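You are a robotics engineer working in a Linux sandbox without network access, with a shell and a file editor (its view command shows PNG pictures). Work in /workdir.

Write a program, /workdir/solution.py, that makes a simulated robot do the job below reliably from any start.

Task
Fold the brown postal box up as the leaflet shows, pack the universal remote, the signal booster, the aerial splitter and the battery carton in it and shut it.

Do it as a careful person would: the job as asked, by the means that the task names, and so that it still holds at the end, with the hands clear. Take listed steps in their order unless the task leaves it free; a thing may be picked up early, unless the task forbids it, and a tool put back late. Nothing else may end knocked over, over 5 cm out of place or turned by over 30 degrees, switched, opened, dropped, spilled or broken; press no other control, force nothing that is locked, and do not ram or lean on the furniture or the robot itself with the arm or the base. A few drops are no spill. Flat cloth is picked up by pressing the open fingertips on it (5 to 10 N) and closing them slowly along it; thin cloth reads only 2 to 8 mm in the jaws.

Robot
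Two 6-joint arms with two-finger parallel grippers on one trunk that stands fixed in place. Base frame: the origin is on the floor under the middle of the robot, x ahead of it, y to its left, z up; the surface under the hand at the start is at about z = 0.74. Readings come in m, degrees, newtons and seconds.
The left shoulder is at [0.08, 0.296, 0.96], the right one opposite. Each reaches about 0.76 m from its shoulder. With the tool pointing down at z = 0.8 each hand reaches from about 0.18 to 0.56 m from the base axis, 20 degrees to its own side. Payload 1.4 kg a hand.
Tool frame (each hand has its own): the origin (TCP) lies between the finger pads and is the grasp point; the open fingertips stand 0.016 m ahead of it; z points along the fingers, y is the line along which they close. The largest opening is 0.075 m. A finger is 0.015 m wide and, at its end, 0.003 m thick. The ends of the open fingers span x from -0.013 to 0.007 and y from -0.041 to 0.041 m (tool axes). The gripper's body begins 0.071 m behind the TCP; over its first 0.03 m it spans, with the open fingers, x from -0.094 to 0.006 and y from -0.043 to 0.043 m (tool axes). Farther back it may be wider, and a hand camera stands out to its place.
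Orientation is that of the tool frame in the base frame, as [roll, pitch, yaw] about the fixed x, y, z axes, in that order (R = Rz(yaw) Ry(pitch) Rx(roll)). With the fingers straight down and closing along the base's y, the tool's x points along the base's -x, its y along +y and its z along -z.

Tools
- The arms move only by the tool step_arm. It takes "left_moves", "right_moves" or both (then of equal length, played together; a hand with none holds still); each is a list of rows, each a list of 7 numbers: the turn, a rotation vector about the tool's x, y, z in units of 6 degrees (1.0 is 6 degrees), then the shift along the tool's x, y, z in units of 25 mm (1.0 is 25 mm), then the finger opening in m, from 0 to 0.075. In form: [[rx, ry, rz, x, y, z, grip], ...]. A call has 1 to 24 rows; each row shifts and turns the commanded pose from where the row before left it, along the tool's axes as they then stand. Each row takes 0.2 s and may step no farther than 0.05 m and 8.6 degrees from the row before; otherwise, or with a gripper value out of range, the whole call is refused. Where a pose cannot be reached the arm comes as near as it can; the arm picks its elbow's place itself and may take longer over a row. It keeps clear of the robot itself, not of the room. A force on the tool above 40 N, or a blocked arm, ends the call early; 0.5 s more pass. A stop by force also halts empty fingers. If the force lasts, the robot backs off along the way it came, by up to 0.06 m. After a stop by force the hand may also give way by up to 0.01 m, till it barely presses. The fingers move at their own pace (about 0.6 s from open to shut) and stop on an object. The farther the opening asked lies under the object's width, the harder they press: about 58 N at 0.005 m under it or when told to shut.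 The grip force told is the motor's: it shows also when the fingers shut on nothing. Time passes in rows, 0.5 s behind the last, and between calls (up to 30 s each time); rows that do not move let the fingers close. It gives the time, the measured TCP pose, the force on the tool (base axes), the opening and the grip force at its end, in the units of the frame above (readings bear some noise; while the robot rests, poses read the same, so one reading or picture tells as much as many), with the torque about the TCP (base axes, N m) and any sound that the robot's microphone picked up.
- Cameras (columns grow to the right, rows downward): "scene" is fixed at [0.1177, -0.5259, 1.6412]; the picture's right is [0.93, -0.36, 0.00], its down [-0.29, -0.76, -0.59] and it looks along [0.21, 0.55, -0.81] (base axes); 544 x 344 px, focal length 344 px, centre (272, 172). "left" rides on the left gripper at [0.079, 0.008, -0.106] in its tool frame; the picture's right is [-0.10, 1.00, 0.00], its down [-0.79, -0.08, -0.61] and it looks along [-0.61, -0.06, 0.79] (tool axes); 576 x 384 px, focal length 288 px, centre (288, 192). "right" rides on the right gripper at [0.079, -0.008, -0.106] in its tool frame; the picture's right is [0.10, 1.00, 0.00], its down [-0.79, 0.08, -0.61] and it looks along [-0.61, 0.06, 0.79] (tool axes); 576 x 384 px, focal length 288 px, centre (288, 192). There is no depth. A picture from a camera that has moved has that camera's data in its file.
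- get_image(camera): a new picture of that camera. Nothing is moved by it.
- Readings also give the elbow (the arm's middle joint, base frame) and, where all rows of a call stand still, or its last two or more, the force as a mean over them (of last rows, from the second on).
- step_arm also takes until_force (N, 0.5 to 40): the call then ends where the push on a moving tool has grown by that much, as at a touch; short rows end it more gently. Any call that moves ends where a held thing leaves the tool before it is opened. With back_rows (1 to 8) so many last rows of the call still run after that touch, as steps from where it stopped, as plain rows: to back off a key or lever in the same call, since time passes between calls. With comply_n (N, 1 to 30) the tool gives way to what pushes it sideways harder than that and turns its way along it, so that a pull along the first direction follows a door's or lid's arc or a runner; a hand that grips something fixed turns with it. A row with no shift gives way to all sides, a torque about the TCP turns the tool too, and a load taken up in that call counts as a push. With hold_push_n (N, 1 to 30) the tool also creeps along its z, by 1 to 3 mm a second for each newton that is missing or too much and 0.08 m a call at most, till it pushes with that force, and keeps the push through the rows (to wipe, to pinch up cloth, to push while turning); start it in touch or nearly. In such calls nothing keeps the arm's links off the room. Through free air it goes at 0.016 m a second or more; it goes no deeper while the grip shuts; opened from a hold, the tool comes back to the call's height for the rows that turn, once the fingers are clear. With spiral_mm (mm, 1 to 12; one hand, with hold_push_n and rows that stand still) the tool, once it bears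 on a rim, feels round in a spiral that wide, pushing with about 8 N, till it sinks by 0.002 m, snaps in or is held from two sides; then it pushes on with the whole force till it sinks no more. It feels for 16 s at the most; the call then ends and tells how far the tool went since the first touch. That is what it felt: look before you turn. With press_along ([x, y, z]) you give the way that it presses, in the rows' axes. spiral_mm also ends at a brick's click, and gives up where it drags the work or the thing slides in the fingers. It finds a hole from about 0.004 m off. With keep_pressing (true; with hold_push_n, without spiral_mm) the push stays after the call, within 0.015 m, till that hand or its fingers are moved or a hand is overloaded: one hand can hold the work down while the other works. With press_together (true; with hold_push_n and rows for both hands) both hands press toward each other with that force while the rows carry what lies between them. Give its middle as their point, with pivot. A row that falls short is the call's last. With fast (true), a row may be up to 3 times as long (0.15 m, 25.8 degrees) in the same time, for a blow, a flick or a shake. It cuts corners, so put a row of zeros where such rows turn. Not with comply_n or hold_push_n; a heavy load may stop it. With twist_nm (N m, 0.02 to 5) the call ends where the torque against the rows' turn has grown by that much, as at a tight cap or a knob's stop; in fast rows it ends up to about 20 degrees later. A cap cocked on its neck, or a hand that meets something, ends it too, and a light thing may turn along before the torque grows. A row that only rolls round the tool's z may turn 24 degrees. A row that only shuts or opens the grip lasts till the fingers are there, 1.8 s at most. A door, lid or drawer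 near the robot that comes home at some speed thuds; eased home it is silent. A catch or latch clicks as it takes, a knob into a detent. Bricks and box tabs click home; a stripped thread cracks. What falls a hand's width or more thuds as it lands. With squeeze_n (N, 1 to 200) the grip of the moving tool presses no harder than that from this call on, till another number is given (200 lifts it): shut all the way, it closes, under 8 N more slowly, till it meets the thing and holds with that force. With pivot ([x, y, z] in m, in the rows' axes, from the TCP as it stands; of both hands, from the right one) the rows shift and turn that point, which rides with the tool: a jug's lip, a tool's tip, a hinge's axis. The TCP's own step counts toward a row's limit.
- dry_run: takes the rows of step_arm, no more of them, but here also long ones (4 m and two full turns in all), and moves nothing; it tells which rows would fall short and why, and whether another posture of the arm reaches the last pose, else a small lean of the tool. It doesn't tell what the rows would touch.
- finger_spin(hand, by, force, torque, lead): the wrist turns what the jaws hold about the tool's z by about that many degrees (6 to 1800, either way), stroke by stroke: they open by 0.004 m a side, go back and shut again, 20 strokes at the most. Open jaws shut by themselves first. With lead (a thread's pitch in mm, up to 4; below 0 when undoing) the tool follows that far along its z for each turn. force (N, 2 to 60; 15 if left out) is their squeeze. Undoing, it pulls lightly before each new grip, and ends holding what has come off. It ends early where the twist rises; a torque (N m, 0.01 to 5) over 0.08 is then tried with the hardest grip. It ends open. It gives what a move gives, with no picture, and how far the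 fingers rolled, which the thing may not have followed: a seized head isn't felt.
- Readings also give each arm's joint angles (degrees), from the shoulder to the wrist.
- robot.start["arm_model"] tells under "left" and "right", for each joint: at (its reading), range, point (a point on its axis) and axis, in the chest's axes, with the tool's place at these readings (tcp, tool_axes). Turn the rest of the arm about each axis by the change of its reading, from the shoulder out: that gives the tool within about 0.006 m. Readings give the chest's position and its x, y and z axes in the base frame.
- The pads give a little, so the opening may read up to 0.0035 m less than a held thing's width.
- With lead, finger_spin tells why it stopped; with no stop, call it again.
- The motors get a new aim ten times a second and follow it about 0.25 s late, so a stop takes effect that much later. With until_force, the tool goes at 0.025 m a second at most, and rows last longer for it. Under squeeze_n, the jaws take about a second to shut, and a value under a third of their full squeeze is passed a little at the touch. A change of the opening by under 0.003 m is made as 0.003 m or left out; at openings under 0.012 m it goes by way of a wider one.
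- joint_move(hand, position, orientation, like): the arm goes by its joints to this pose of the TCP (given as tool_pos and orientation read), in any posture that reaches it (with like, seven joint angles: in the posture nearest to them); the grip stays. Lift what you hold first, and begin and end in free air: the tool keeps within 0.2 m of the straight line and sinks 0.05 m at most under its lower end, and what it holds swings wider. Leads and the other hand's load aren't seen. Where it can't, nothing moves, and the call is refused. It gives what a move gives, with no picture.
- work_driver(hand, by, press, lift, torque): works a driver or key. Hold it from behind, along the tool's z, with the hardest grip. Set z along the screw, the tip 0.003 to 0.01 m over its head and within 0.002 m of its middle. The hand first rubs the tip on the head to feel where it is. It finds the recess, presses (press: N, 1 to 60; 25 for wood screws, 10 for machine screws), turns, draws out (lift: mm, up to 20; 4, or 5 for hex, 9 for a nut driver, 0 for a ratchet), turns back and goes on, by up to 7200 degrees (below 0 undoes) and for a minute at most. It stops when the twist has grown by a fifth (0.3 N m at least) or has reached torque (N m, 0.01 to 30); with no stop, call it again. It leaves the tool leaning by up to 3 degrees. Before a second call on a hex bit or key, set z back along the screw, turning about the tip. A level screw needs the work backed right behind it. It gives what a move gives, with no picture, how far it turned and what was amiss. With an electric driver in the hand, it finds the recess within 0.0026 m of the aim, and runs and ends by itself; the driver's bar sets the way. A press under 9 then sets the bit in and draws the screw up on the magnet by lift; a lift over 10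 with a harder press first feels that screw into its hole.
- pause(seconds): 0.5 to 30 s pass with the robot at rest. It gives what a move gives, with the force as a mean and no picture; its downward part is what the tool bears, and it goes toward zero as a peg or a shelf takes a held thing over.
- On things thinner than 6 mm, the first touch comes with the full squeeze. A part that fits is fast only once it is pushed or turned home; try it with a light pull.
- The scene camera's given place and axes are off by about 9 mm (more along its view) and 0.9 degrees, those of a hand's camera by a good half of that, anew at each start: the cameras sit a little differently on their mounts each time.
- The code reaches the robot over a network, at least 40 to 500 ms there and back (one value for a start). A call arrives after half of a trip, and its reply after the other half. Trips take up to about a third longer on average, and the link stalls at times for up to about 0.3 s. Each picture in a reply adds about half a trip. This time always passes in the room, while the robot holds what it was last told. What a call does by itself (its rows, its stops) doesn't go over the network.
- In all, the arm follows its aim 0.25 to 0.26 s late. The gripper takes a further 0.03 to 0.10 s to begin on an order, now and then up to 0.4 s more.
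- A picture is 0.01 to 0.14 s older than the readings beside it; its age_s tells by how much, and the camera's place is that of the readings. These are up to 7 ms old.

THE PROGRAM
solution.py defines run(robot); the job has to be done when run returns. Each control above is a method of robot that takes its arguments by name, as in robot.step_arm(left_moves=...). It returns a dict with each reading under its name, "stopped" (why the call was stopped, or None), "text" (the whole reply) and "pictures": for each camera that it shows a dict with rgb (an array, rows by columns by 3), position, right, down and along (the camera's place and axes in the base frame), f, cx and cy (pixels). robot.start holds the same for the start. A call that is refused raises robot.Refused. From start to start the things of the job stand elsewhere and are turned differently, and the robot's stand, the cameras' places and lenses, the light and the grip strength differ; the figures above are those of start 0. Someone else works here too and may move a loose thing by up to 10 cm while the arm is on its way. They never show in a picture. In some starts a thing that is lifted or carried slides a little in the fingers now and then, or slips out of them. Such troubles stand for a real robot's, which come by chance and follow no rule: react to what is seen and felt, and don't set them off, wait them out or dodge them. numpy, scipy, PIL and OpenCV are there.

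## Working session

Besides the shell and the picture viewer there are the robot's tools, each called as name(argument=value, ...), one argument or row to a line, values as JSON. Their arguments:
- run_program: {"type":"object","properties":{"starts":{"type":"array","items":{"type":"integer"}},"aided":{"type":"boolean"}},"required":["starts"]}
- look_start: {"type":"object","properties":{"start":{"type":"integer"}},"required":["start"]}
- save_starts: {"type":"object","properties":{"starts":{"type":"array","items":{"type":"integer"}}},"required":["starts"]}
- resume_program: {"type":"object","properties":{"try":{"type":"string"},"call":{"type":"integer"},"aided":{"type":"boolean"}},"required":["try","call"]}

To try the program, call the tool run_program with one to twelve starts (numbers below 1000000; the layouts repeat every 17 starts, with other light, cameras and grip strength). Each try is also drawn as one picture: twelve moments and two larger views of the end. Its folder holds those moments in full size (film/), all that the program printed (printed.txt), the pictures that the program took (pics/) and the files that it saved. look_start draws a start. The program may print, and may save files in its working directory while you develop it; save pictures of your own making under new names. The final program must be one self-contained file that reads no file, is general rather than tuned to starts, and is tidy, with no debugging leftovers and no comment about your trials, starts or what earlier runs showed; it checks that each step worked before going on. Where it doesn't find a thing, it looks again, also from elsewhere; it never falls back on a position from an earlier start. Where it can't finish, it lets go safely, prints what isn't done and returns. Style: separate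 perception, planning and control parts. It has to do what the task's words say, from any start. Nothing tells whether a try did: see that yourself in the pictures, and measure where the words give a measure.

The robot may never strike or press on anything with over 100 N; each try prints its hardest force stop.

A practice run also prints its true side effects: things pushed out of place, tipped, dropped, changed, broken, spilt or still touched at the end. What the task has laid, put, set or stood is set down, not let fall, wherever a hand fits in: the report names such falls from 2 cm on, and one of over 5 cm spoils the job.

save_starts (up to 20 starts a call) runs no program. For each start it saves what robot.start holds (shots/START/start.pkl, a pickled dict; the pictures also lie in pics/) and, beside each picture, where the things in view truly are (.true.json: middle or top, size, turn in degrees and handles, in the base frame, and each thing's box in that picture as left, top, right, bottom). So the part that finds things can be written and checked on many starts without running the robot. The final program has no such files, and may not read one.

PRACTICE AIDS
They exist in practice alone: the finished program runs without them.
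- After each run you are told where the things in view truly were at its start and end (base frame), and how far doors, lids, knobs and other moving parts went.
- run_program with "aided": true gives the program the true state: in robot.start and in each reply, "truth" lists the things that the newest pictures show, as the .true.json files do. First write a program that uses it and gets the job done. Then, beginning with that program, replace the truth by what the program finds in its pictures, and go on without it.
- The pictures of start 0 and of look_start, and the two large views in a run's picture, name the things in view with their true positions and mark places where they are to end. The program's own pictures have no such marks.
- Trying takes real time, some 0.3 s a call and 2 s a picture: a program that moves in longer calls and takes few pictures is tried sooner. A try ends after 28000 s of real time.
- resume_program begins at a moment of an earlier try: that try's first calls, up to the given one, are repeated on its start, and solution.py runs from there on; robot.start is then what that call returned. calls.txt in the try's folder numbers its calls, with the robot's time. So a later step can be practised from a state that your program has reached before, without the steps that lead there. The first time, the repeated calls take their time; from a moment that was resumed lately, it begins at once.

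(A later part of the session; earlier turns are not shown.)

View /workdir/tmp/v.png

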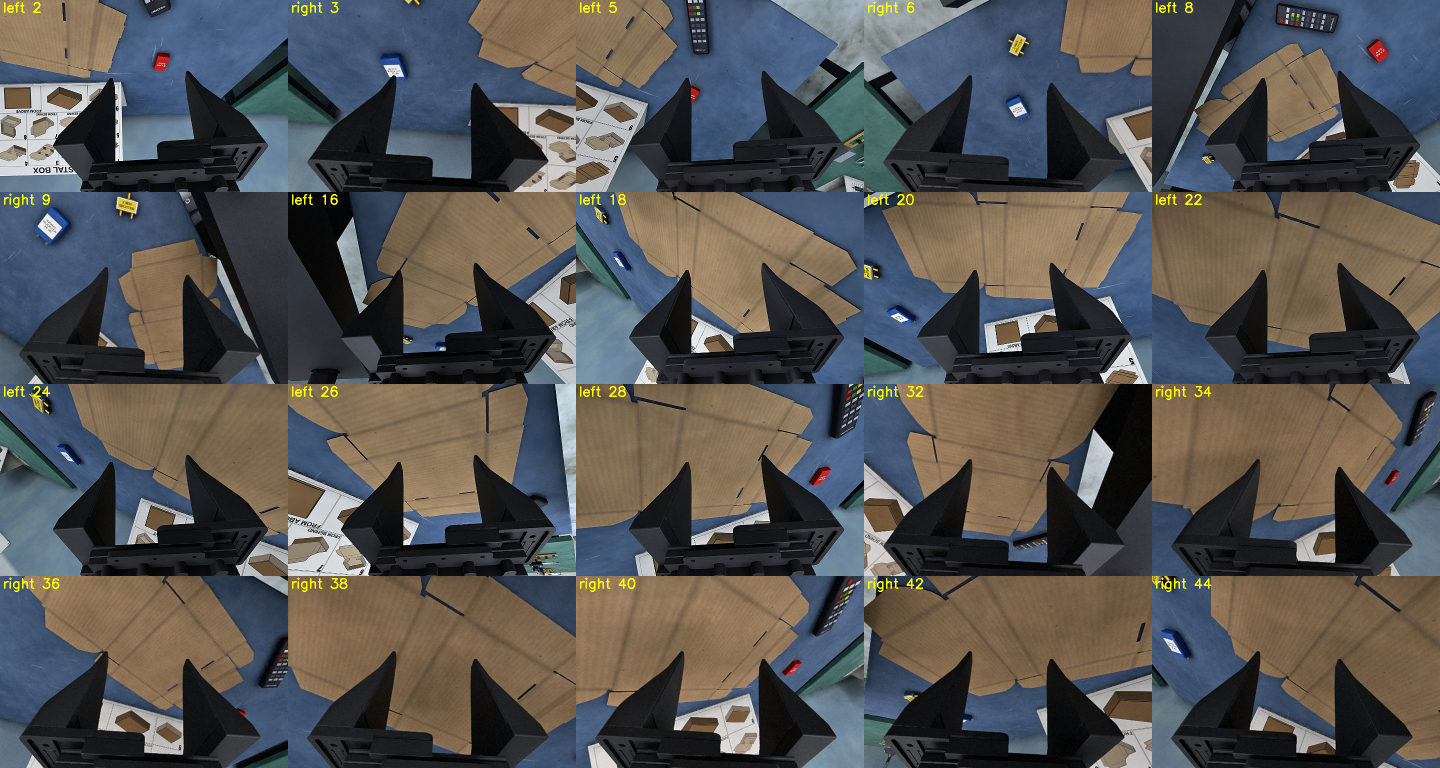

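```bash
cd /workdir && ls && wc -l src/*.py && cat src/surveying.py
```

```text
backup
build.py
dev
pics
runs
shots
solution.py
src
start0
tmp
  224 src/control.py
  508 src/folding.py
   96 src/geometry.py
  166 src/handling.py
   93 src/job.py
  146 src/models.py
  443 src/perception.py
  238 src/planning.py
  143 src/surveying.py
 2057 total
from planning import *

# ======================================================================================================================
# Steps: looking the table over
# ======================================================================================================================

# Views are given for the left hand, as x, y, z, facing, tilt and lean; the close ones from the middle of the blank.
WIDE_VIEWS = ((0.27, 0.36, 1.0, 30, -7, 0), (0.28, 0.27, 1.0, -50, -7, 0))
FAR_VIEWS = ((0.30, 0.31, 0.93, 5, 20, 0),)
SPARE_VIEWS = ((0.30, 0.30, 0.92, -30, 22, 0), (0.26, 0.42, 0.92, 60, 5, 0), (0.38, 0.36, 0.98, 10, 5, 0))
CLOSE_VIEWS = ((-0.06, 0.10, 0.12, -75, 10, 0), (-0.08, 0.13, 0.10, 0, 0, -35), (-0.08, 0.03, 0.20, -15, 0, 0),
               (-0.11, 0.0, 0.08, 0, -8, 0), (-0.04, -0.03, 0.10, -10, 15, -30), (-0.04, -0.03, 0.09, 55, 15, 0),
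               (-0.07, 0.05, 0.10, 0, 5, 20))
STAND_BY = (0.29, 0.35, 0.94, 0, 0, 0)


def view(arm, x, y, z, facing, tilt, lean):
    s = SIDE[arm.name]
    return gaze(x, s * y, z, s * facing, tilt, s * lean)


def reach(w, arm, aim, rest=0):
    """Travels to an aim, going straight in and out where the hand is far from the shoulder."""
    way = [drawn_in(arm, T) for T in (arm.pose(), aim.T) if gap(T, drawn_in(arm, T))[0] > 0.02]
    if gap(arm.pose(), aim.T)[0] < 0.15:
        way = []
    w.travel({arm: [Aim(shifted(T, vec(z=max(0, TABLE + 0.11 - T[2, 3]))), aim.grip) for T in way] + [aim]}, rest)


def stand_by(w, *arms):
    """Takes the hands up and to their own sides."""
    for arm in arms:
        if gap(arm.pose(), view(arm, *STAND_BY))[0] > 0.02:
            w.rise(arm)
            reach(w, arm, Aim(view(arm, *STAND_BY)))


def look_around(w, views):
    shots = []
    for row in views:
        w.travel({arm: Aim(view(arm, *row), OPEN) for arm in w.arms.values()}, rest=3)
        shots += [w.shoot(arm) for arm in w.arms.values()]
    return shots


def balance(w, shots):
    for arm in w.arms.values():
        arm.gains = white_balance([shot for shot in shots if shot.name == arm.name])
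    for shot in shots:
        w.located(shot)


def note_things(w, shots, names):
    """Notes where these things are seen best. Returns those that are not seen."""
    missing = []
    for name in names:
        sightings = [find_thing(shot, name, w.arms[shot.name].hidden) for shot in shots]
        best = max(filter(None, sightings), key=lambda sighting: sighting.quality, default=None)
        if best and best.quality > 1.5:
            w.places[name] = best.place
        else:
            w.places.pop(name, None)
            missing.append(name)
    return missing


def search(w, names, shots=()):
    """Finds the things in the pictures at hand, or in new ones from more and more places."""
    for views in (WIDE_VIEWS + FAR_VIEWS, SPARE_VIEWS):
        names = note_things(w, shots, names)
        if not names:
            return
        stand_by(w, *w.arms.values())
        shots = look_around(w, views)
    names = note_things(w, shots, names)
    if names:
        raise Trouble('cannot find the ' + ' and the '.join(names))


def survey(w):
    """Finds the blank, calibrates both arms on it and finds everything else."""
    arms = list(w.arms.values())
    shots = look_around(w, FAR_VIEWS + WIDE_VIEWS)
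    balance(w, shots)
    scene = Shot('scene', w.robot.get_image(camera='scene')['pictures']['scene'])
    scene.gains = white_balance([scene])
    box, score = find_box(shots + [scene], [FLAT], range(0, 360, 4))
    if score < 0.6:
        raise Trouble('cannot find the flat box')
    x, y, _ = apply(box, vec(y=0.07))
    for arm in arms:
        stand_by(w, *arms)
        for dx, dy, dz, *angles in CLOSE_VIEWS:
            T = view(arm, np.clip(x + dx, 0.28, 0.345), np.clip(y * SIDE[arm.name] + dy, -0.03, 0.3), TABLE + dz, *angles)
            if joint_margin(arm.name, T) > 3:
                w.travel({arm: Aim(T)}, rest=3)
                shots.append(w.shoot(arm))
    stand_by(w, *arms)

    for arm in arms:
        arm.offsets, arm.mount = np.zeros(6), arm.given_mount
    balance(w, shots)
    w.box, calibrations, agreeing = calibrate(shots, box)
    if agreeing < 6:
        raise Trouble('the pictures of the flat box do not agree')
    for arm in arms:
        arm.offsets, arm.mount = calibrations[arm.name]
        arm.hidden = find_gripper([shot for shot in shots if shot.name == arm.name])
    w.front_hand, w.lid_hand = sorted(arms, key=lambda arm: SIDE[arm.name] * w.box[1, 1])
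    shots = [w.located(shot) for shot in shots]
    w.edge, w.table = find_table(shots)
    if w.edge is None:
        raise Trouble("cannot find the table's edge")
    w.leaflet = find_leaflet(shots, w.edge)
    search(w, THINGS, shots)
    w.far_place, w.near_place = work_places(w)


def look_over(w, arm, y, guesses, slide=(0.006, 1.5)):
    """Looks at the box from well above a place on its middle line."""
    x, y, _ = apply(w.box, vec(y=y) * MM)
    T = view(arm, np.clip(x - 0.1, 0.28, 0.38), max(y * SIDE[arm.name], 0), TABLE + 0.22, -10, 0, 0)
    w.travel({arm: Aim(T, OPEN)}, rest=3)
    w.look(arm, guesses, slide, leeway=0.4)
    stand_by(w, arm)


def find_box_again(w, guesses=({},)):
    """Finds the box and its folds when they are not known for sure; the guesses tell how the folds may stand."""
    def look_closely():
        for arm, y, slide in ((w.lid_hand, 100, (0.02, 4.0)), (w.front_hand, -20, (0.006, 1.5))):
            w.doubts.update(dict.fromkeys(guesses[0], 8))
            look_over(w, arm, y, guesses, slide)

    stand_by(w, *w.arms.values())
    known, folds = w.box, dict(w.folds)
    try:
        look_closely()
    except Trouble:
        stand_by(w, *w.arms.values())
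        shots, headings = look_around(w, WIDE_VIEWS), heading(known[:, 1]) + np.arange(-48, 49, 3)
        w.box, w.folds = find_box(shots, [{**folds, **guess} for guess in guesses], headings)[0], folds
        look_closely()
```

```bash
cd /workdir && cat src/perception.py
```

```text
from models import *

# ======================================================================================================================
# Perception
# ======================================================================================================================


class Shot:
    """A picture with its camera's data and, from a hand's camera, the joint angles at which it was taken."""

    def __init__(self, name, picture, given_mount=None):
        self.name, self.rgb = name, picture['rgb']
        self.f, self.centre = picture['f'], np.array([picture['cx'], picture['cy']]) - 0.5
        U, _, V = np.linalg.svd(np.c_[picture['right'], picture['down'], picture['along']])
        self.camera = pose(picture['position'], U @ V)
        self.gains, self.hidden = np.ones(3), np.zeros(self.rgb.shape[:2], bool)
        if given_mount is not None:
            self.joints, self.given_mount = inverse(name, self.camera @ inv(given_mount)), given_mount

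    def project(self, camera, points):
        d = apply(inv(camera), points)
        return d[..., :2] / np.maximum(d[..., 2:], 1e-3) * self.f + self.centre

    def rays(self, camera, pixels):
        d = (np.asarray(pixels, float) - self.centre) / self.f
        return np.concatenate([d, np.ones(d.shape[:-1] + (1,))], -1) @ camera[:3, :3].T

    def colours(self, blur=0.0):
        rgb = self.rgb.astype(np.float32) * self.gains.astype(np.float32)
        return cv2.GaussianBlur(rgb, (0, 0), blur) if blur else rgb

    def chroma(self):
        """Red against blue, green against both, and brightness."""
        rgb = self.colours(0.7)
        total = rgb.sum(2)
        return (rgb[..., 0] - rgb[..., 2]) / (total + 10), (3 * rgb[..., 1] - total) / (total + 10), total

    def card_and_table(self):
        warm, green, total = self.chroma()
        plain = (np.abs(green) < 0.08) & (total > 70)
        return plain & (warm > 0.09) & (warm < 0.3), plain & (warm < -0.06) & (warm > -0.27)

    @property
    def level(self):
        """How bright the card and the table are."""
        surroundings = np.logical_or(*self.card_and_table())
        return np.median(self.colours()[surroundings].sum(1)) if surroundings.any() else 300

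    @cached_property
    def card_and_background(self):
        """What is surely card, and what lies behind it: the table, or anything pale that is not brown."""
        (card, table), (warm, _, total) = self.card_and_table(), self.chroma()
        card &= warm > 0.115
        pale = (warm < 0.075) & (total > (0.55 * np.median(total[card]) if card.any() else 200))
        return card, table | pale & ~self.hidden


def white_balance(shots):
    """Gains that make the mean of the card's brown and the table's blue grey."""
    masks = [shot.card_and_table() for shot in shots]
    brown, blue = (np.vstack([shot.rgb[mask[k]][::7] for shot, mask in zip(shots, masks)]) + 1.0 for k in (0, 1))
    if min(len(brown), len(blue)) < 200:
        return np.ones(3)
    cast = sum(np.median(np.log(rgb) - np.log(rgb).mean(1, keepdims=True), 0) for rgb in (brown, blue)) / 2
    return np.exp(-cast)


# ---- The table, seen from above --------------------------------------------------------------------------------------

CELL = 0.003
MAP_ORIGIN = np.array([-0.05, -0.85])
MAP = MAP_ORIGIN + CELL * np.moveaxis(np.mgrid[:370, :567], 0, -1)


def from_above(shot, image, places, height):
    """An image of the shot's size, sampled where these places at that height appear in it; 0 outside."""
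    points = np.concatenate([places, np.full(places.shape[:-1] + (1,), height)], -1)
    pixels = shot.project(shot.camera, points).astype(np.float32)
    return cv2.remap(image.astype(np.float32), pixels[..., 0], pixels[..., 1], cv2.INTER_LINEAR)


def table_map(shots):
    """For each cell of the map, how often it was seen as card and how often as table."""
    return sum(from_above(shot, np.dstack(shot.card_and_table()), MAP, TABLE) for shot in shots)


def shadow(folds, lid_heading, half):
    """The cells around the floor's middle that the box covers, seen from above."""
    R, shape = box_frame(0, 0, lid_heading)[:3, :3], np.zeros((2 * half + 1,) * 2, np.uint8)
    for name, T in panel_poses(folds).items():
        outline = apply(T, np.c_[PANELS[name][3], 0 * PANELS[name][3][:, 0]]) @ R.T
        cv2.fillPoly(shape, [np.round(outline[:, 1::-1] / CELL + half).astype(np.int32)], 1)
    return shape


def find_box(shots, states, lid_headings, half=130):
    """The box frame at which the box, folded in one of these ways, fits the brown on the table best, and how well."""
    card, table = np.moveaxis(table_map(shots), -1, 0)
    evidence = cv2.copyMakeBorder(np.clip(card - table, -1, 1), 60, 60, 0, 0, cv2.BORDER_CONSTANT)
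    found = []
    for folds, lid_heading in product(states, lid_headings):
        shape = shadow(folds, lid_heading, half)
        template = 2.0 * shape - cv2.dilate(shape, np.ones((15, 15)))
        _, score, _, (j, i) = cv2.minMaxLoc(cv2.matchTemplate(evidence, template.astype(np.float32), cv2.TM_CCORR))
        found.append((score, *(MAP_ORIGIN + CELL * np.array([i + half - 60, j + half])), lid_heading, shape.sum()))
    score, *place, area = max(found)
    return box_frame(*place), score / area


def fit_line(points):
    """The nearly straight ahead facing line x = a + b y that most points lie on: a, b and those points."""
    slopes = np.linspace(-0.45, 0.45, 61)
    rests = points[:, 0] - slopes[:, None] * points[:, 1]
    near = np.abs(rests[:, :, None] - rests[:, None, :]) < 0.006
    k, i = np.unravel_index(near.sum(2).argmax(), rests.shape)
    b, a = np.polyfit(points[near[k, i], 1], points[near[k, i], 0], 1)
    return a, b, points[near[k, i]]


def find_table(shots):
    """How far ahead the table's near edge runs (None if unseen), and the cells of the map that lie well on its top."""
    card, table = np.moveaxis(table_map(shots) > 0.5, -1, 0)
    solid = cv2.morphologyEx((card | table).astype(np.uint8), cv2.MORPH_OPEN, np.ones((25, 9)))
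    first = solid.argmax(0)
    columns = [j for j in range(len(first)) if abs(MAP[0, j, 1]) < 0.55 and table[first[j] + 3, j]]
    if len(columns) < 30:
        return None, None
    edge = fit_line(MAP[first[columns], columns])[0]
    top = cv2.erode(cv2.morphologyEx(solid, cv2.MORPH_CLOSE, np.ones((35, 35))), np.ones((13, 13))) > 0
    return edge, top & (MAP[..., 0] > edge + 0.02)


def find_leaflet(shots, edge):
    """The two ends of the line on which the leaflet stands, or None."""
    votes = 0
    for shot in shots:
        (card, table), (warm, green, total) = shot.card_and_table(), shot.chroma()
        if table.any():
            white = (np.abs(warm - 0.03) < 0.07) & (np.abs(green) < 0.06) & (total > 1.2 * np.median(total[table]))
            votes = votes + from_above(shot, 1.0 * white - table, MAP, TABLE)
    white = cv2.morphologyEx(((votes > 0.5) & (MAP[..., 0] > edge + 0.2)).astype(np.uint8), cv2.MORPH_OPEN, np.ones((3, 3)))
    count, labels, stats, _ = cv2.connectedComponentsWithStats(white)
    if count < 2 or stats[1:, cv2.CC_STAT_AREA].max() < 1000:
        return None
    sheet = labels == 1 + stats[1:, cv2.CC_STAT_AREA].argmax()
    columns = np.nonzero(sheet.any(0))[0]
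    a, b, foot = fit_line(MAP[sheet.argmax(0)[columns], columns])
    run = max(np.split(foot[:, 1], 1 + np.nonzero(np.diff(foot[:, 1]) > 0.025)[0]), key=len)
    return np.array([[a + b * y, y] for y in (run[0], run[-1])])


# ---- The outline of the box, flat or folded --------------------------------------------------------------------------

def outline_samples():
    rows = []
    for k, (_, _, _, outline) in enumerate(PANELS.values()):
        for a, b in zip(outline, np.roll(outline, -1, 0)):
            length, t = np.linalg.norm(b - a), unit(b - a)
            if length > 0.012:
                rows += [[k, *(a + s * t), t[1], -t[0]] for s in np.linspace(0.003, length - 0.003, int(length / 0.004))]
    rows = np.array(rows)
    return rows[:, 0].astype(int), rows[:, 1:3], rows[:, 3:]


EDGE_PANEL, EDGE_POINT, EDGE_NORMAL = outline_samples()


def meets_card(poses, origin, directions, length=np.inf):
    """Which of the rays meet any panel within that length."""
    met = np.zeros(len(directions), bool)
    for name, T in poses.items():
        o, d = apply(inv(T), origin), directions @ T[:3, :3]
        for z in (0, CARD * MM):
            t = (z - o[2]) / np.where(np.abs(d[:, 2]) < 1e-9, 1e-9, d[:, 2])
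            met |= (t > 0) & (t < length) & within(PANELS[name][3], o[:2] + t[:, None] * d[:, :2])
    return met


def placed(poses, panel, points):
    T = np.array(list(poses.values()))[panel]
    return np.einsum('nij,nj->ni', T[:, :3, :3], points) + T[:, :3, 3]


def edges_in_view(shot, camera, poses, chosen=True):
    """Points of the panels' edges that are in the picture, a few pixels apart: panel, flat place, pixel and normal."""
    T = np.array(list(poses.values()))[EDGE_PANEL]
    eye = np.einsum('nji,nj->ni', T[:, :3, :3], camera[:3, 3] - T[:, :3, 3])
    faces_eye = ((eye[:, :2] - EDGE_POINT) * EDGE_NORMAL).sum(1) > 0
    flat = np.c_[EDGE_POINT, np.where(faces_eye == (eye[:, 2] > 0), 0, CARD * MM)]
    outward = np.c_[EDGE_NORMAL, np.zeros(len(flat))]
    u, along, out = (shot.project(camera, placed(poses, EDGE_PANEL, flat + 1e-4 * step))
                     for step in (0, np.cross(EZ, outward), outward))
    n = (along - u)[:, ::-1] * [1, -1] / np.maximum(np.linalg.norm(along - u, axis=1), 1e-9)[:, None]
    n *= np.sign((n * (out - u)).sum(1))[:, None]
    ahead = apply(inv(camera), placed(poses, EDGE_PANEL, flat))[:, 2] > 0.04
    keep = np.nonzero(chosen & ahead & (u > 3).all(1) & (u < np.array(shot.rgb.shape[1::-1]) - 4).all(1))[0]
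    keep = keep[np.unique(np.c_[EDGE_PANEL[keep], u[keep] // 4], axis=0, return_index=True)[1]]
    return EDGE_PANEL[keep], flat[keep], u[keep], n[keep]


def silhouette(shot, camera, folds):
    """Those points of the edges that stand out against the box's surroundings."""
    poses = panel_poses(folds)
    panel, flat, u, n = edges_in_view(shot, camera, poses)
    free = ~np.any([meets_card(poses, camera[:3, 3], shot.rays(camera, u + k * n)) for k in (1.5, 5)], 0)
    return panel[free], flat[free], u[free], n[free]


def find_fold(shot, camera, folds, name, angles):
    """The angle at which a panel's cut edges meet the most steps in brightness, also in front of other card."""
    light = np.log(shot.colours(0.7).sum(2) + 20)
    known = np.logical_or(*shot.card_and_background)
    parent, crease, axis, _ = PANELS[name]
    cut = (EDGE_PANEL == list(PANELS).index(name)) & (np.abs((EDGE_POINT - crease[:2]) @ np.cross(axis, EZ)[:2]) > 0.012)
    scores = []
    for angle in angles:
        poses = panel_poses({**folds, name: angle})
        panel, flat, u, n = edges_in_view(shot, camera, poses, cut)
        seen = ~meets_card(poses, camera[:3, 3], placed(poses, panel, flat) - camera[:3, 3], 0.96)
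        at = np.moveaxis(u[seen, None] + n[seen, None] * np.arange(-4, 5)[None, :, None], -1, 0)[::-1]
        profile = ndimage.map_coordinates(light, at, order=1, mode='nearest')
        steps = np.abs(profile[:, 2:] - profile[:, :-2]).max(1, initial=0)
        scores.append(((np.minimum(steps, 0.3) - 0.1) * ndimage.map_coordinates(known, at[..., -1], order=0)).sum())
    return float(angles[np.argmax(scores)])


def find_steps(shot, u, n, reach):
    """Along each normal, the step from the card to the background: its offset, and whether there is one."""
    s = np.arange(-reach - 3, reach + 3.01, 0.5)
    at = np.moveaxis(u[:, None] + n[:, None] * s[None, :, None], -1, 0)[::-1]
    rgb = shot.colours()
    warm = ndimage.map_coordinates(rgb[..., 0] - rgb[..., 2], at, order=1)
    hue = warm / (ndimage.map_coordinates(rgb.sum(2), at, order=1) + 40)
    behind = ndimage.map_coordinates(shot.card_and_background[1], at, order=0) | (hue < -0.06)
    step = (warm[:, 4:-8] - warm[:, 8:-4]) * ((hue[:, :-12] > np.maximum(0.07, hue[:, 12:] + 0.08)) & behind[:, 12:])
    i, best = np.arange(len(u)), step.argmax(1)
    found = (step[i, best] > 10) & (best > 0) & (best < step.shape[1] - 1)
    k = np.clip(best, 1, step.shape[1] - 2)
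    bend = np.minimum(step[i, k - 1] - 2 * step[i, k] + step[i, k + 1], -1e-3)
    return s[6:-6][k] + 0.5 * np.clip(0.5 * (step[i, k - 1] - step[i, k + 1]) / bend, -1, 1), found


class OutlineFit:
    """Refines the box frame, the camera's pose and the fold angles on the card's outline in one picture.

    slide and play tell how far (m, degrees) the box and the camera may be off, doubts how far each fold may be.
    """

    def __init__(self, shot, camera, box, folds, doubts, slide, play, reaches):
        loose = [name for name in doubts if doubts[name] > 0]
        spread = np.r_[slide[0], slide[0], slide[1], np.repeat(play, 3), [doubts[name] for name in loose]]

        def state(x):
            x = x * spread
            return (box @ pose(vec(*x[:2]), rot(EZ, x[2])), camera @ pose(x[3:6], exp_rot(x[6:9])),
                    {**folds, **{name: folds[name] + change for name, change in zip(loose, x[9:])}})

        def view(x):
            frame, eye, bent = state(x)
            return inv(frame) @ eye, bent

        def residuals(x):
            eye, bent = view(x)
            return np.r_[((shot.project(eye, placed(panel_poses(bent), panel, flat)) - seen) * n).sum(1) / 1.5, x]

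        x = np.zeros(len(spread))
        for reach in reaches:
            panel, flat, u, normals = silhouette(shot, *view(x))
            offset, found = find_steps(shot, u, normals, reach)
            panel, flat, n, seen = panel[found], flat[found], normals[found], (u + normals * offset[:, None])[found]
            x, covariance = least_squares(residuals, x, len(n), reach / 5)
        self.box, self.camera, self.folds = state(x)
        covariance = covariance * np.outer(spread, spread)
        self.camera_covariance = covariance[3:9, 3:9]
        self.doubts = {**doubts, **dict(zip(loose, np.sqrt(np.diag(covariance)[9:])))}
        self.support = int((np.abs(residuals(x)[:len(n)]) < 0.8).sum())
        card, behind = shot.card_and_background
        inner, outer = (np.moveaxis(u + k * normals, -1, 0)[::-1] for k in (-2.5, 5))
        self.against = int((ndimage.map_coordinates(behind, inner, order=0) | ndimage.map_coordinates(card, outer, order=0)).sum())
        self.merit = self.support - self.against - x @ x / 2


# ---- Calibration -----------------------------------------------------------------------------------------------------

FINGER_ENDS = np.array([(0.007, -0.0385, 0.0135), (0.007, 0.0385, 0.0135)])
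CALIBRATION_SPREAD = np.array([1, 1, 1, 2.5, 2.5, 2.5, 0.005, 0.005, 0.008, 0.5, 0.5, 0.5])
ARM_PLAY = np.diag(np.repeat([0.0006, 0.2], 3) ** 2)


def find_finger_ends(shots):
    """The pixels of the open fingers' ends, which stay dark in all of a hand's pictures."""
    brightest = cv2.GaussianBlur(np.max([shot.rgb.max(2) for shot in shots], 0).astype(np.float32), (0, 0), 0.6)
    ends = []
    for u, v in shots[0].project(shots[0].given_mount, FINGER_ENDS).astype(int):
        window = brightest[v - 28:v + 45, u - 28:u + 28]
        level = 0.4 * np.percentile(window[-12:], 15) + 0.6 * np.median(window[:12])
        dark = cv2.resize(window, None, fx=4, fy=4, interpolation=cv2.INTER_CUBIC) < level
        _, labels = cv2.connectedComponents(dark.astype(np.uint8))
        rows, columns = np.nonzero(labels == np.bincount(labels[-1][dark[-1]], minlength=1).argmax())
        ends.append([u - 28.375 + columns[rows < rows.min() + 6].mean() / 4, v - 28.5 + rows.min() / 4])
    return np.array(ends)


def calibrate(shots, box):
    """From both hands' pictures of the flat blank: the box frame, each arm's joint offsets and camera mount, and
    how many pictures agree with that for the hand that has fewer."""
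    own = {hand: [shot for shot in shots if shot.name == hand] for hand in SIDE}
    ends = {hand: find_finger_ends(own[hand]) for hand in SIDE}

    def state(x):
        errors = dict(zip(SIDE, x[3:].reshape(2, 12) * CALIBRATION_SPREAD))
        return (box @ pose(vec(*x[:2]) * 0.05, rot(EZ, 10 * x[2])),
                {hand: (e[:6], own[hand][0].given_mount @ pose(e[6:9], exp_rot(e[9:]))) for hand, e in errors.items()})

    def cameras(x):
        frame, arms = state(x)
        return [inv(frame) @ forward(shot.name, q + arms[shot.name][0]) @ arms[shot.name][1]
                for shot, q in zip(shots, joints)]

    def residuals(x):
        misses = [inv(fit.camera) @ camera for fit, camera in zip(fits, cameras(x))]
        views = [weight @ np.r_[miss[:3, 3], log_rot(miss[:3, :3])] for weight, miss in zip(weights, misses)]
        fingers = [(own[hand][0].project(mount, FINGER_ENDS) - ends[hand]).ravel() * 3
                   for hand, (_, mount) in state(x)[1].items()]
        return np.concatenate(views + fingers + [x])

    joints = [shot.joints + sag(shot.name, shot.joints) for shot in shots]
    x = np.zeros(27)
    for play, reaches in (((0.012, 3.0), (36, 24, 14, 8, 4, 3)), ((0.006, 1.5), (14, 8, 4, 3))):
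        fits = [OutlineFit(shot, camera, np.eye(4), FLAT, {}, (0, 0), play, reaches)
                for shot, camera in zip(shots, cameras(x))]
        weights = [np.linalg.cholesky(np.linalg.inv(fit.camera_covariance + ARM_PLAY)).T for fit in fits]
        x, _ = least_squares(residuals, x, 6 * len(shots), 2.5, rounds=5)
    agree = [shot.name for shot, fit, camera in zip(shots, fits, cameras(x))
             if fit.support > 40 + 3 * fit.against and gap(fit.camera, camera)[0] < 0.005]
    return (*state(x), min(agree.count(hand) for hand in SIDE))


# ---- The things to pack ----------------------------------------------------------------------------------------------

def find_gripper(shots):
    """The pixels that the open gripper covers: those that are dark in all of a hand's pictures."""
    brightest = cv2.GaussianBlur(np.max([shot.rgb.max(2) for shot in shots], 0), (0, 0), 1.0)
    dark = brightest < 0.62 * np.median(brightest[:120])
    _, labels = cv2.connectedComponents(dark.astype(np.uint8))
    covered = (dark & np.isin(labels, labels[-1])).astype(np.uint8)
    return cv2.dilate(cv2.morphologyEx(covered, cv2.MORPH_CLOSE, np.ones((11, 11))), np.ones((7, 7))) > 0


def filled_in(mask):
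    hull = cv2.convexHull(cv2.findNonZero(mask.astype(np.uint8)))
    return cv2.fillConvexPoly(np.zeros(mask.shape, np.uint8), hull, 1) > 0


def thing_mask(shot, name):
    """The pixels that have the colour by which a thing is known."""
    r, g, b = np.moveaxis(shot.colours(0.5), -1, 0) + 4
    if name == 'battery carton':
        return r > 2.1 * np.maximum(g, b)
    if name == 'aerial splitter':
        count, blobs = cv2.connectedComponents(((g > 0.7 * r) & (r > 0.9 * g) & (g > 2.0 * b)).astype(np.uint8))
        label_hue = np.r_[9, ndimage.median(g / r, blobs, np.arange(1, count + 1))[:-1]]
        return g / r > np.maximum(label_hue - 0.04, 0.77)[blobs]      # the brass connectors are a little redder
    if name == 'signal booster':
        return (b > 2.5 * r) & (b > 1.45 * g)
    brightness = (r + g + b) / shot.level
    brown, blue = (r > 1.3 * b) & (r < 1.7 * g) & (r > 1.08 * g) & (g < 2.2 * b), (b > 1.45 * r) & (b < 3 * r) & (b > g)
    body = ~brown & (~blue & (brightness < 0.75) & (r < 1.3 * g) & (b < 1.45 * r) | (brightness < 0.25)) & ~shot.hidden
    return body | ~brown & ~blue & (cv2.morphologyEx(body.astype(np.uint8), cv2.MORPH_CLOSE, np.ones((19, 19))) > 0)


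def is_remote(shot, blob, blind):
    """Whether a dark blob has red, green and pale keys and lies on the table or the card."""
    r, g, b = (shot.colours(0.5)[blob] / shot.level).T
    keys = (r - np.maximum(g, b) > 0.08, g - np.maximum(r, b) > 0.03, np.minimum(r, np.minimum(g, b)) > 0.28)
    grown = [cv2.dilate(blob.astype(np.uint8), np.ones((k, k))) > 0 for k in (7, 13)]
    around = np.logical_or(*shot.card_and_table())[grown[1] & ~grown[0] & ~blind]
    return all(0.002 < key.mean() < 0.4 for key in keys) and around.sum() > 0.4 * len(around)


def on_table(place):
    return 120 < place[0] < 950 and abs(place[1]) < 700


class Sighting:
    """Where a thing lies, how well its shape fitted, the share of it that was in view and its area in pixels."""

    def __init__(self, overlap, place, share, area):
        self.overlap, self.place, self.share = overlap, place, min(share, 1.0)
        self.quality = np.sqrt(area) * (overlap * self.share) ** 4


def find_thing(shot, name, hidden=None, level=TABLE):
    """The best sighting in one picture of a thing that lies flat at that level, or None."""
    thing = THINGS[name]
    blind = np.zeros(shot.rgb.shape[:2], bool) if hidden is None else hidden.copy()
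    blind[[0, -1]] = blind[:, [0, -1]] = True
    near_blind = cv2.dilate(blind.astype(np.uint8), np.ones((5, 5))) > 0
    mask = (thing_mask(shot, name) & ~blind).astype(np.uint8)
    mask = cv2.morphologyEx(mask, cv2.MORPH_CLOSE, np.ones((1, 1) if name == 'aerial splitter' else (5, 5)))
    if name == 'universal remote':      # the card's cut edges are as dark, but thin
        mask = cv2.morphologyEx(ndimage.binary_fill_holes(mask).astype(np.uint8), cv2.MORPH_OPEN, np.ones((7, 7)))

    def hull(x):
        corners = shot.project(shot.camera, apply(lying(x[0] * MM, x[1] * MM, x[2], level), thing.seen))
        return cv2.convexHull(corners.astype(np.float32))[:, 0], corners

    def filled(polygon):
        return cv2.fillConvexPoly(np.zeros_like(mask), np.round(polygon * 16).astype(np.int32), 1, shift=4) > 0

    def residuals(x):
        corners = hull(x)[1]
        a = corners[cv2.convexHull(corners.astype(np.float32), returnPoints=False)[:, 0]]
        sides = np.roll(a, -1, 0) - a
        normals = sides[:, ::-1] * [1, -1] / np.linalg.norm(sides, axis=1)[:, None]
        return np.r_[((rim[:, None] - a) * normals).sum(2).max(1) + 0.5, (x - guess) / 30]

    best = None
    for contour in cv2.findContours(mask, cv2.RETR_EXTERNAL, cv2.CHAIN_APPROX_NONE)[0]:
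        if len(contour) < 16:
            continue
        pixels = contour[:, 0]
        rays = shot.rays(shot.camera, pixels)
        if rays[:, 2].max() > -0.2:
            continue
        spots = shot.camera[:2, 3] + rays[:, :2] * (level + thing.seen[:, 2].mean() - shot.camera[2, 3]) / rays[:, 2:]
        middle, size, angle = cv2.minAreaRect((spots / MM).astype(np.float32))
        if not 0.5 < max(size) * MM / np.ptp(thing.seen, axis=0).max() < 2.2:
            continue
        blob = filled(cv2.convexHull(pixels)[:, 0]) & ~blind
        rim = pixels[~near_blind[pixels[:, 1], pixels[:, 0]]][::max(1, len(pixels) // 120)]
        if len(rim) < 12 or not on_table(middle) or name == 'universal remote' and not is_remote(shot, blob, blind):
            continue
        for turn in (0, 45, 90, 135):
            guess = x = np.array([*middle, angle + turn])
            for scale in (4.0, 1.0):
                x, _ = least_squares(residuals, x, len(rim), scale, rounds=4)
            model = filled(hull(x)[0]) & ~blind
            overlap = (model & blob).sum() / (model | blob).sum()
            if overlap > (best[0] if best else 0.5):
                place = lying(x[0] * MM, x[1] * MM, x[2], level)
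                best = overlap, place, model.sum() / cv2.contourArea(hull(x)[0]), model.sum()
    return best and Sighting(*best)
```

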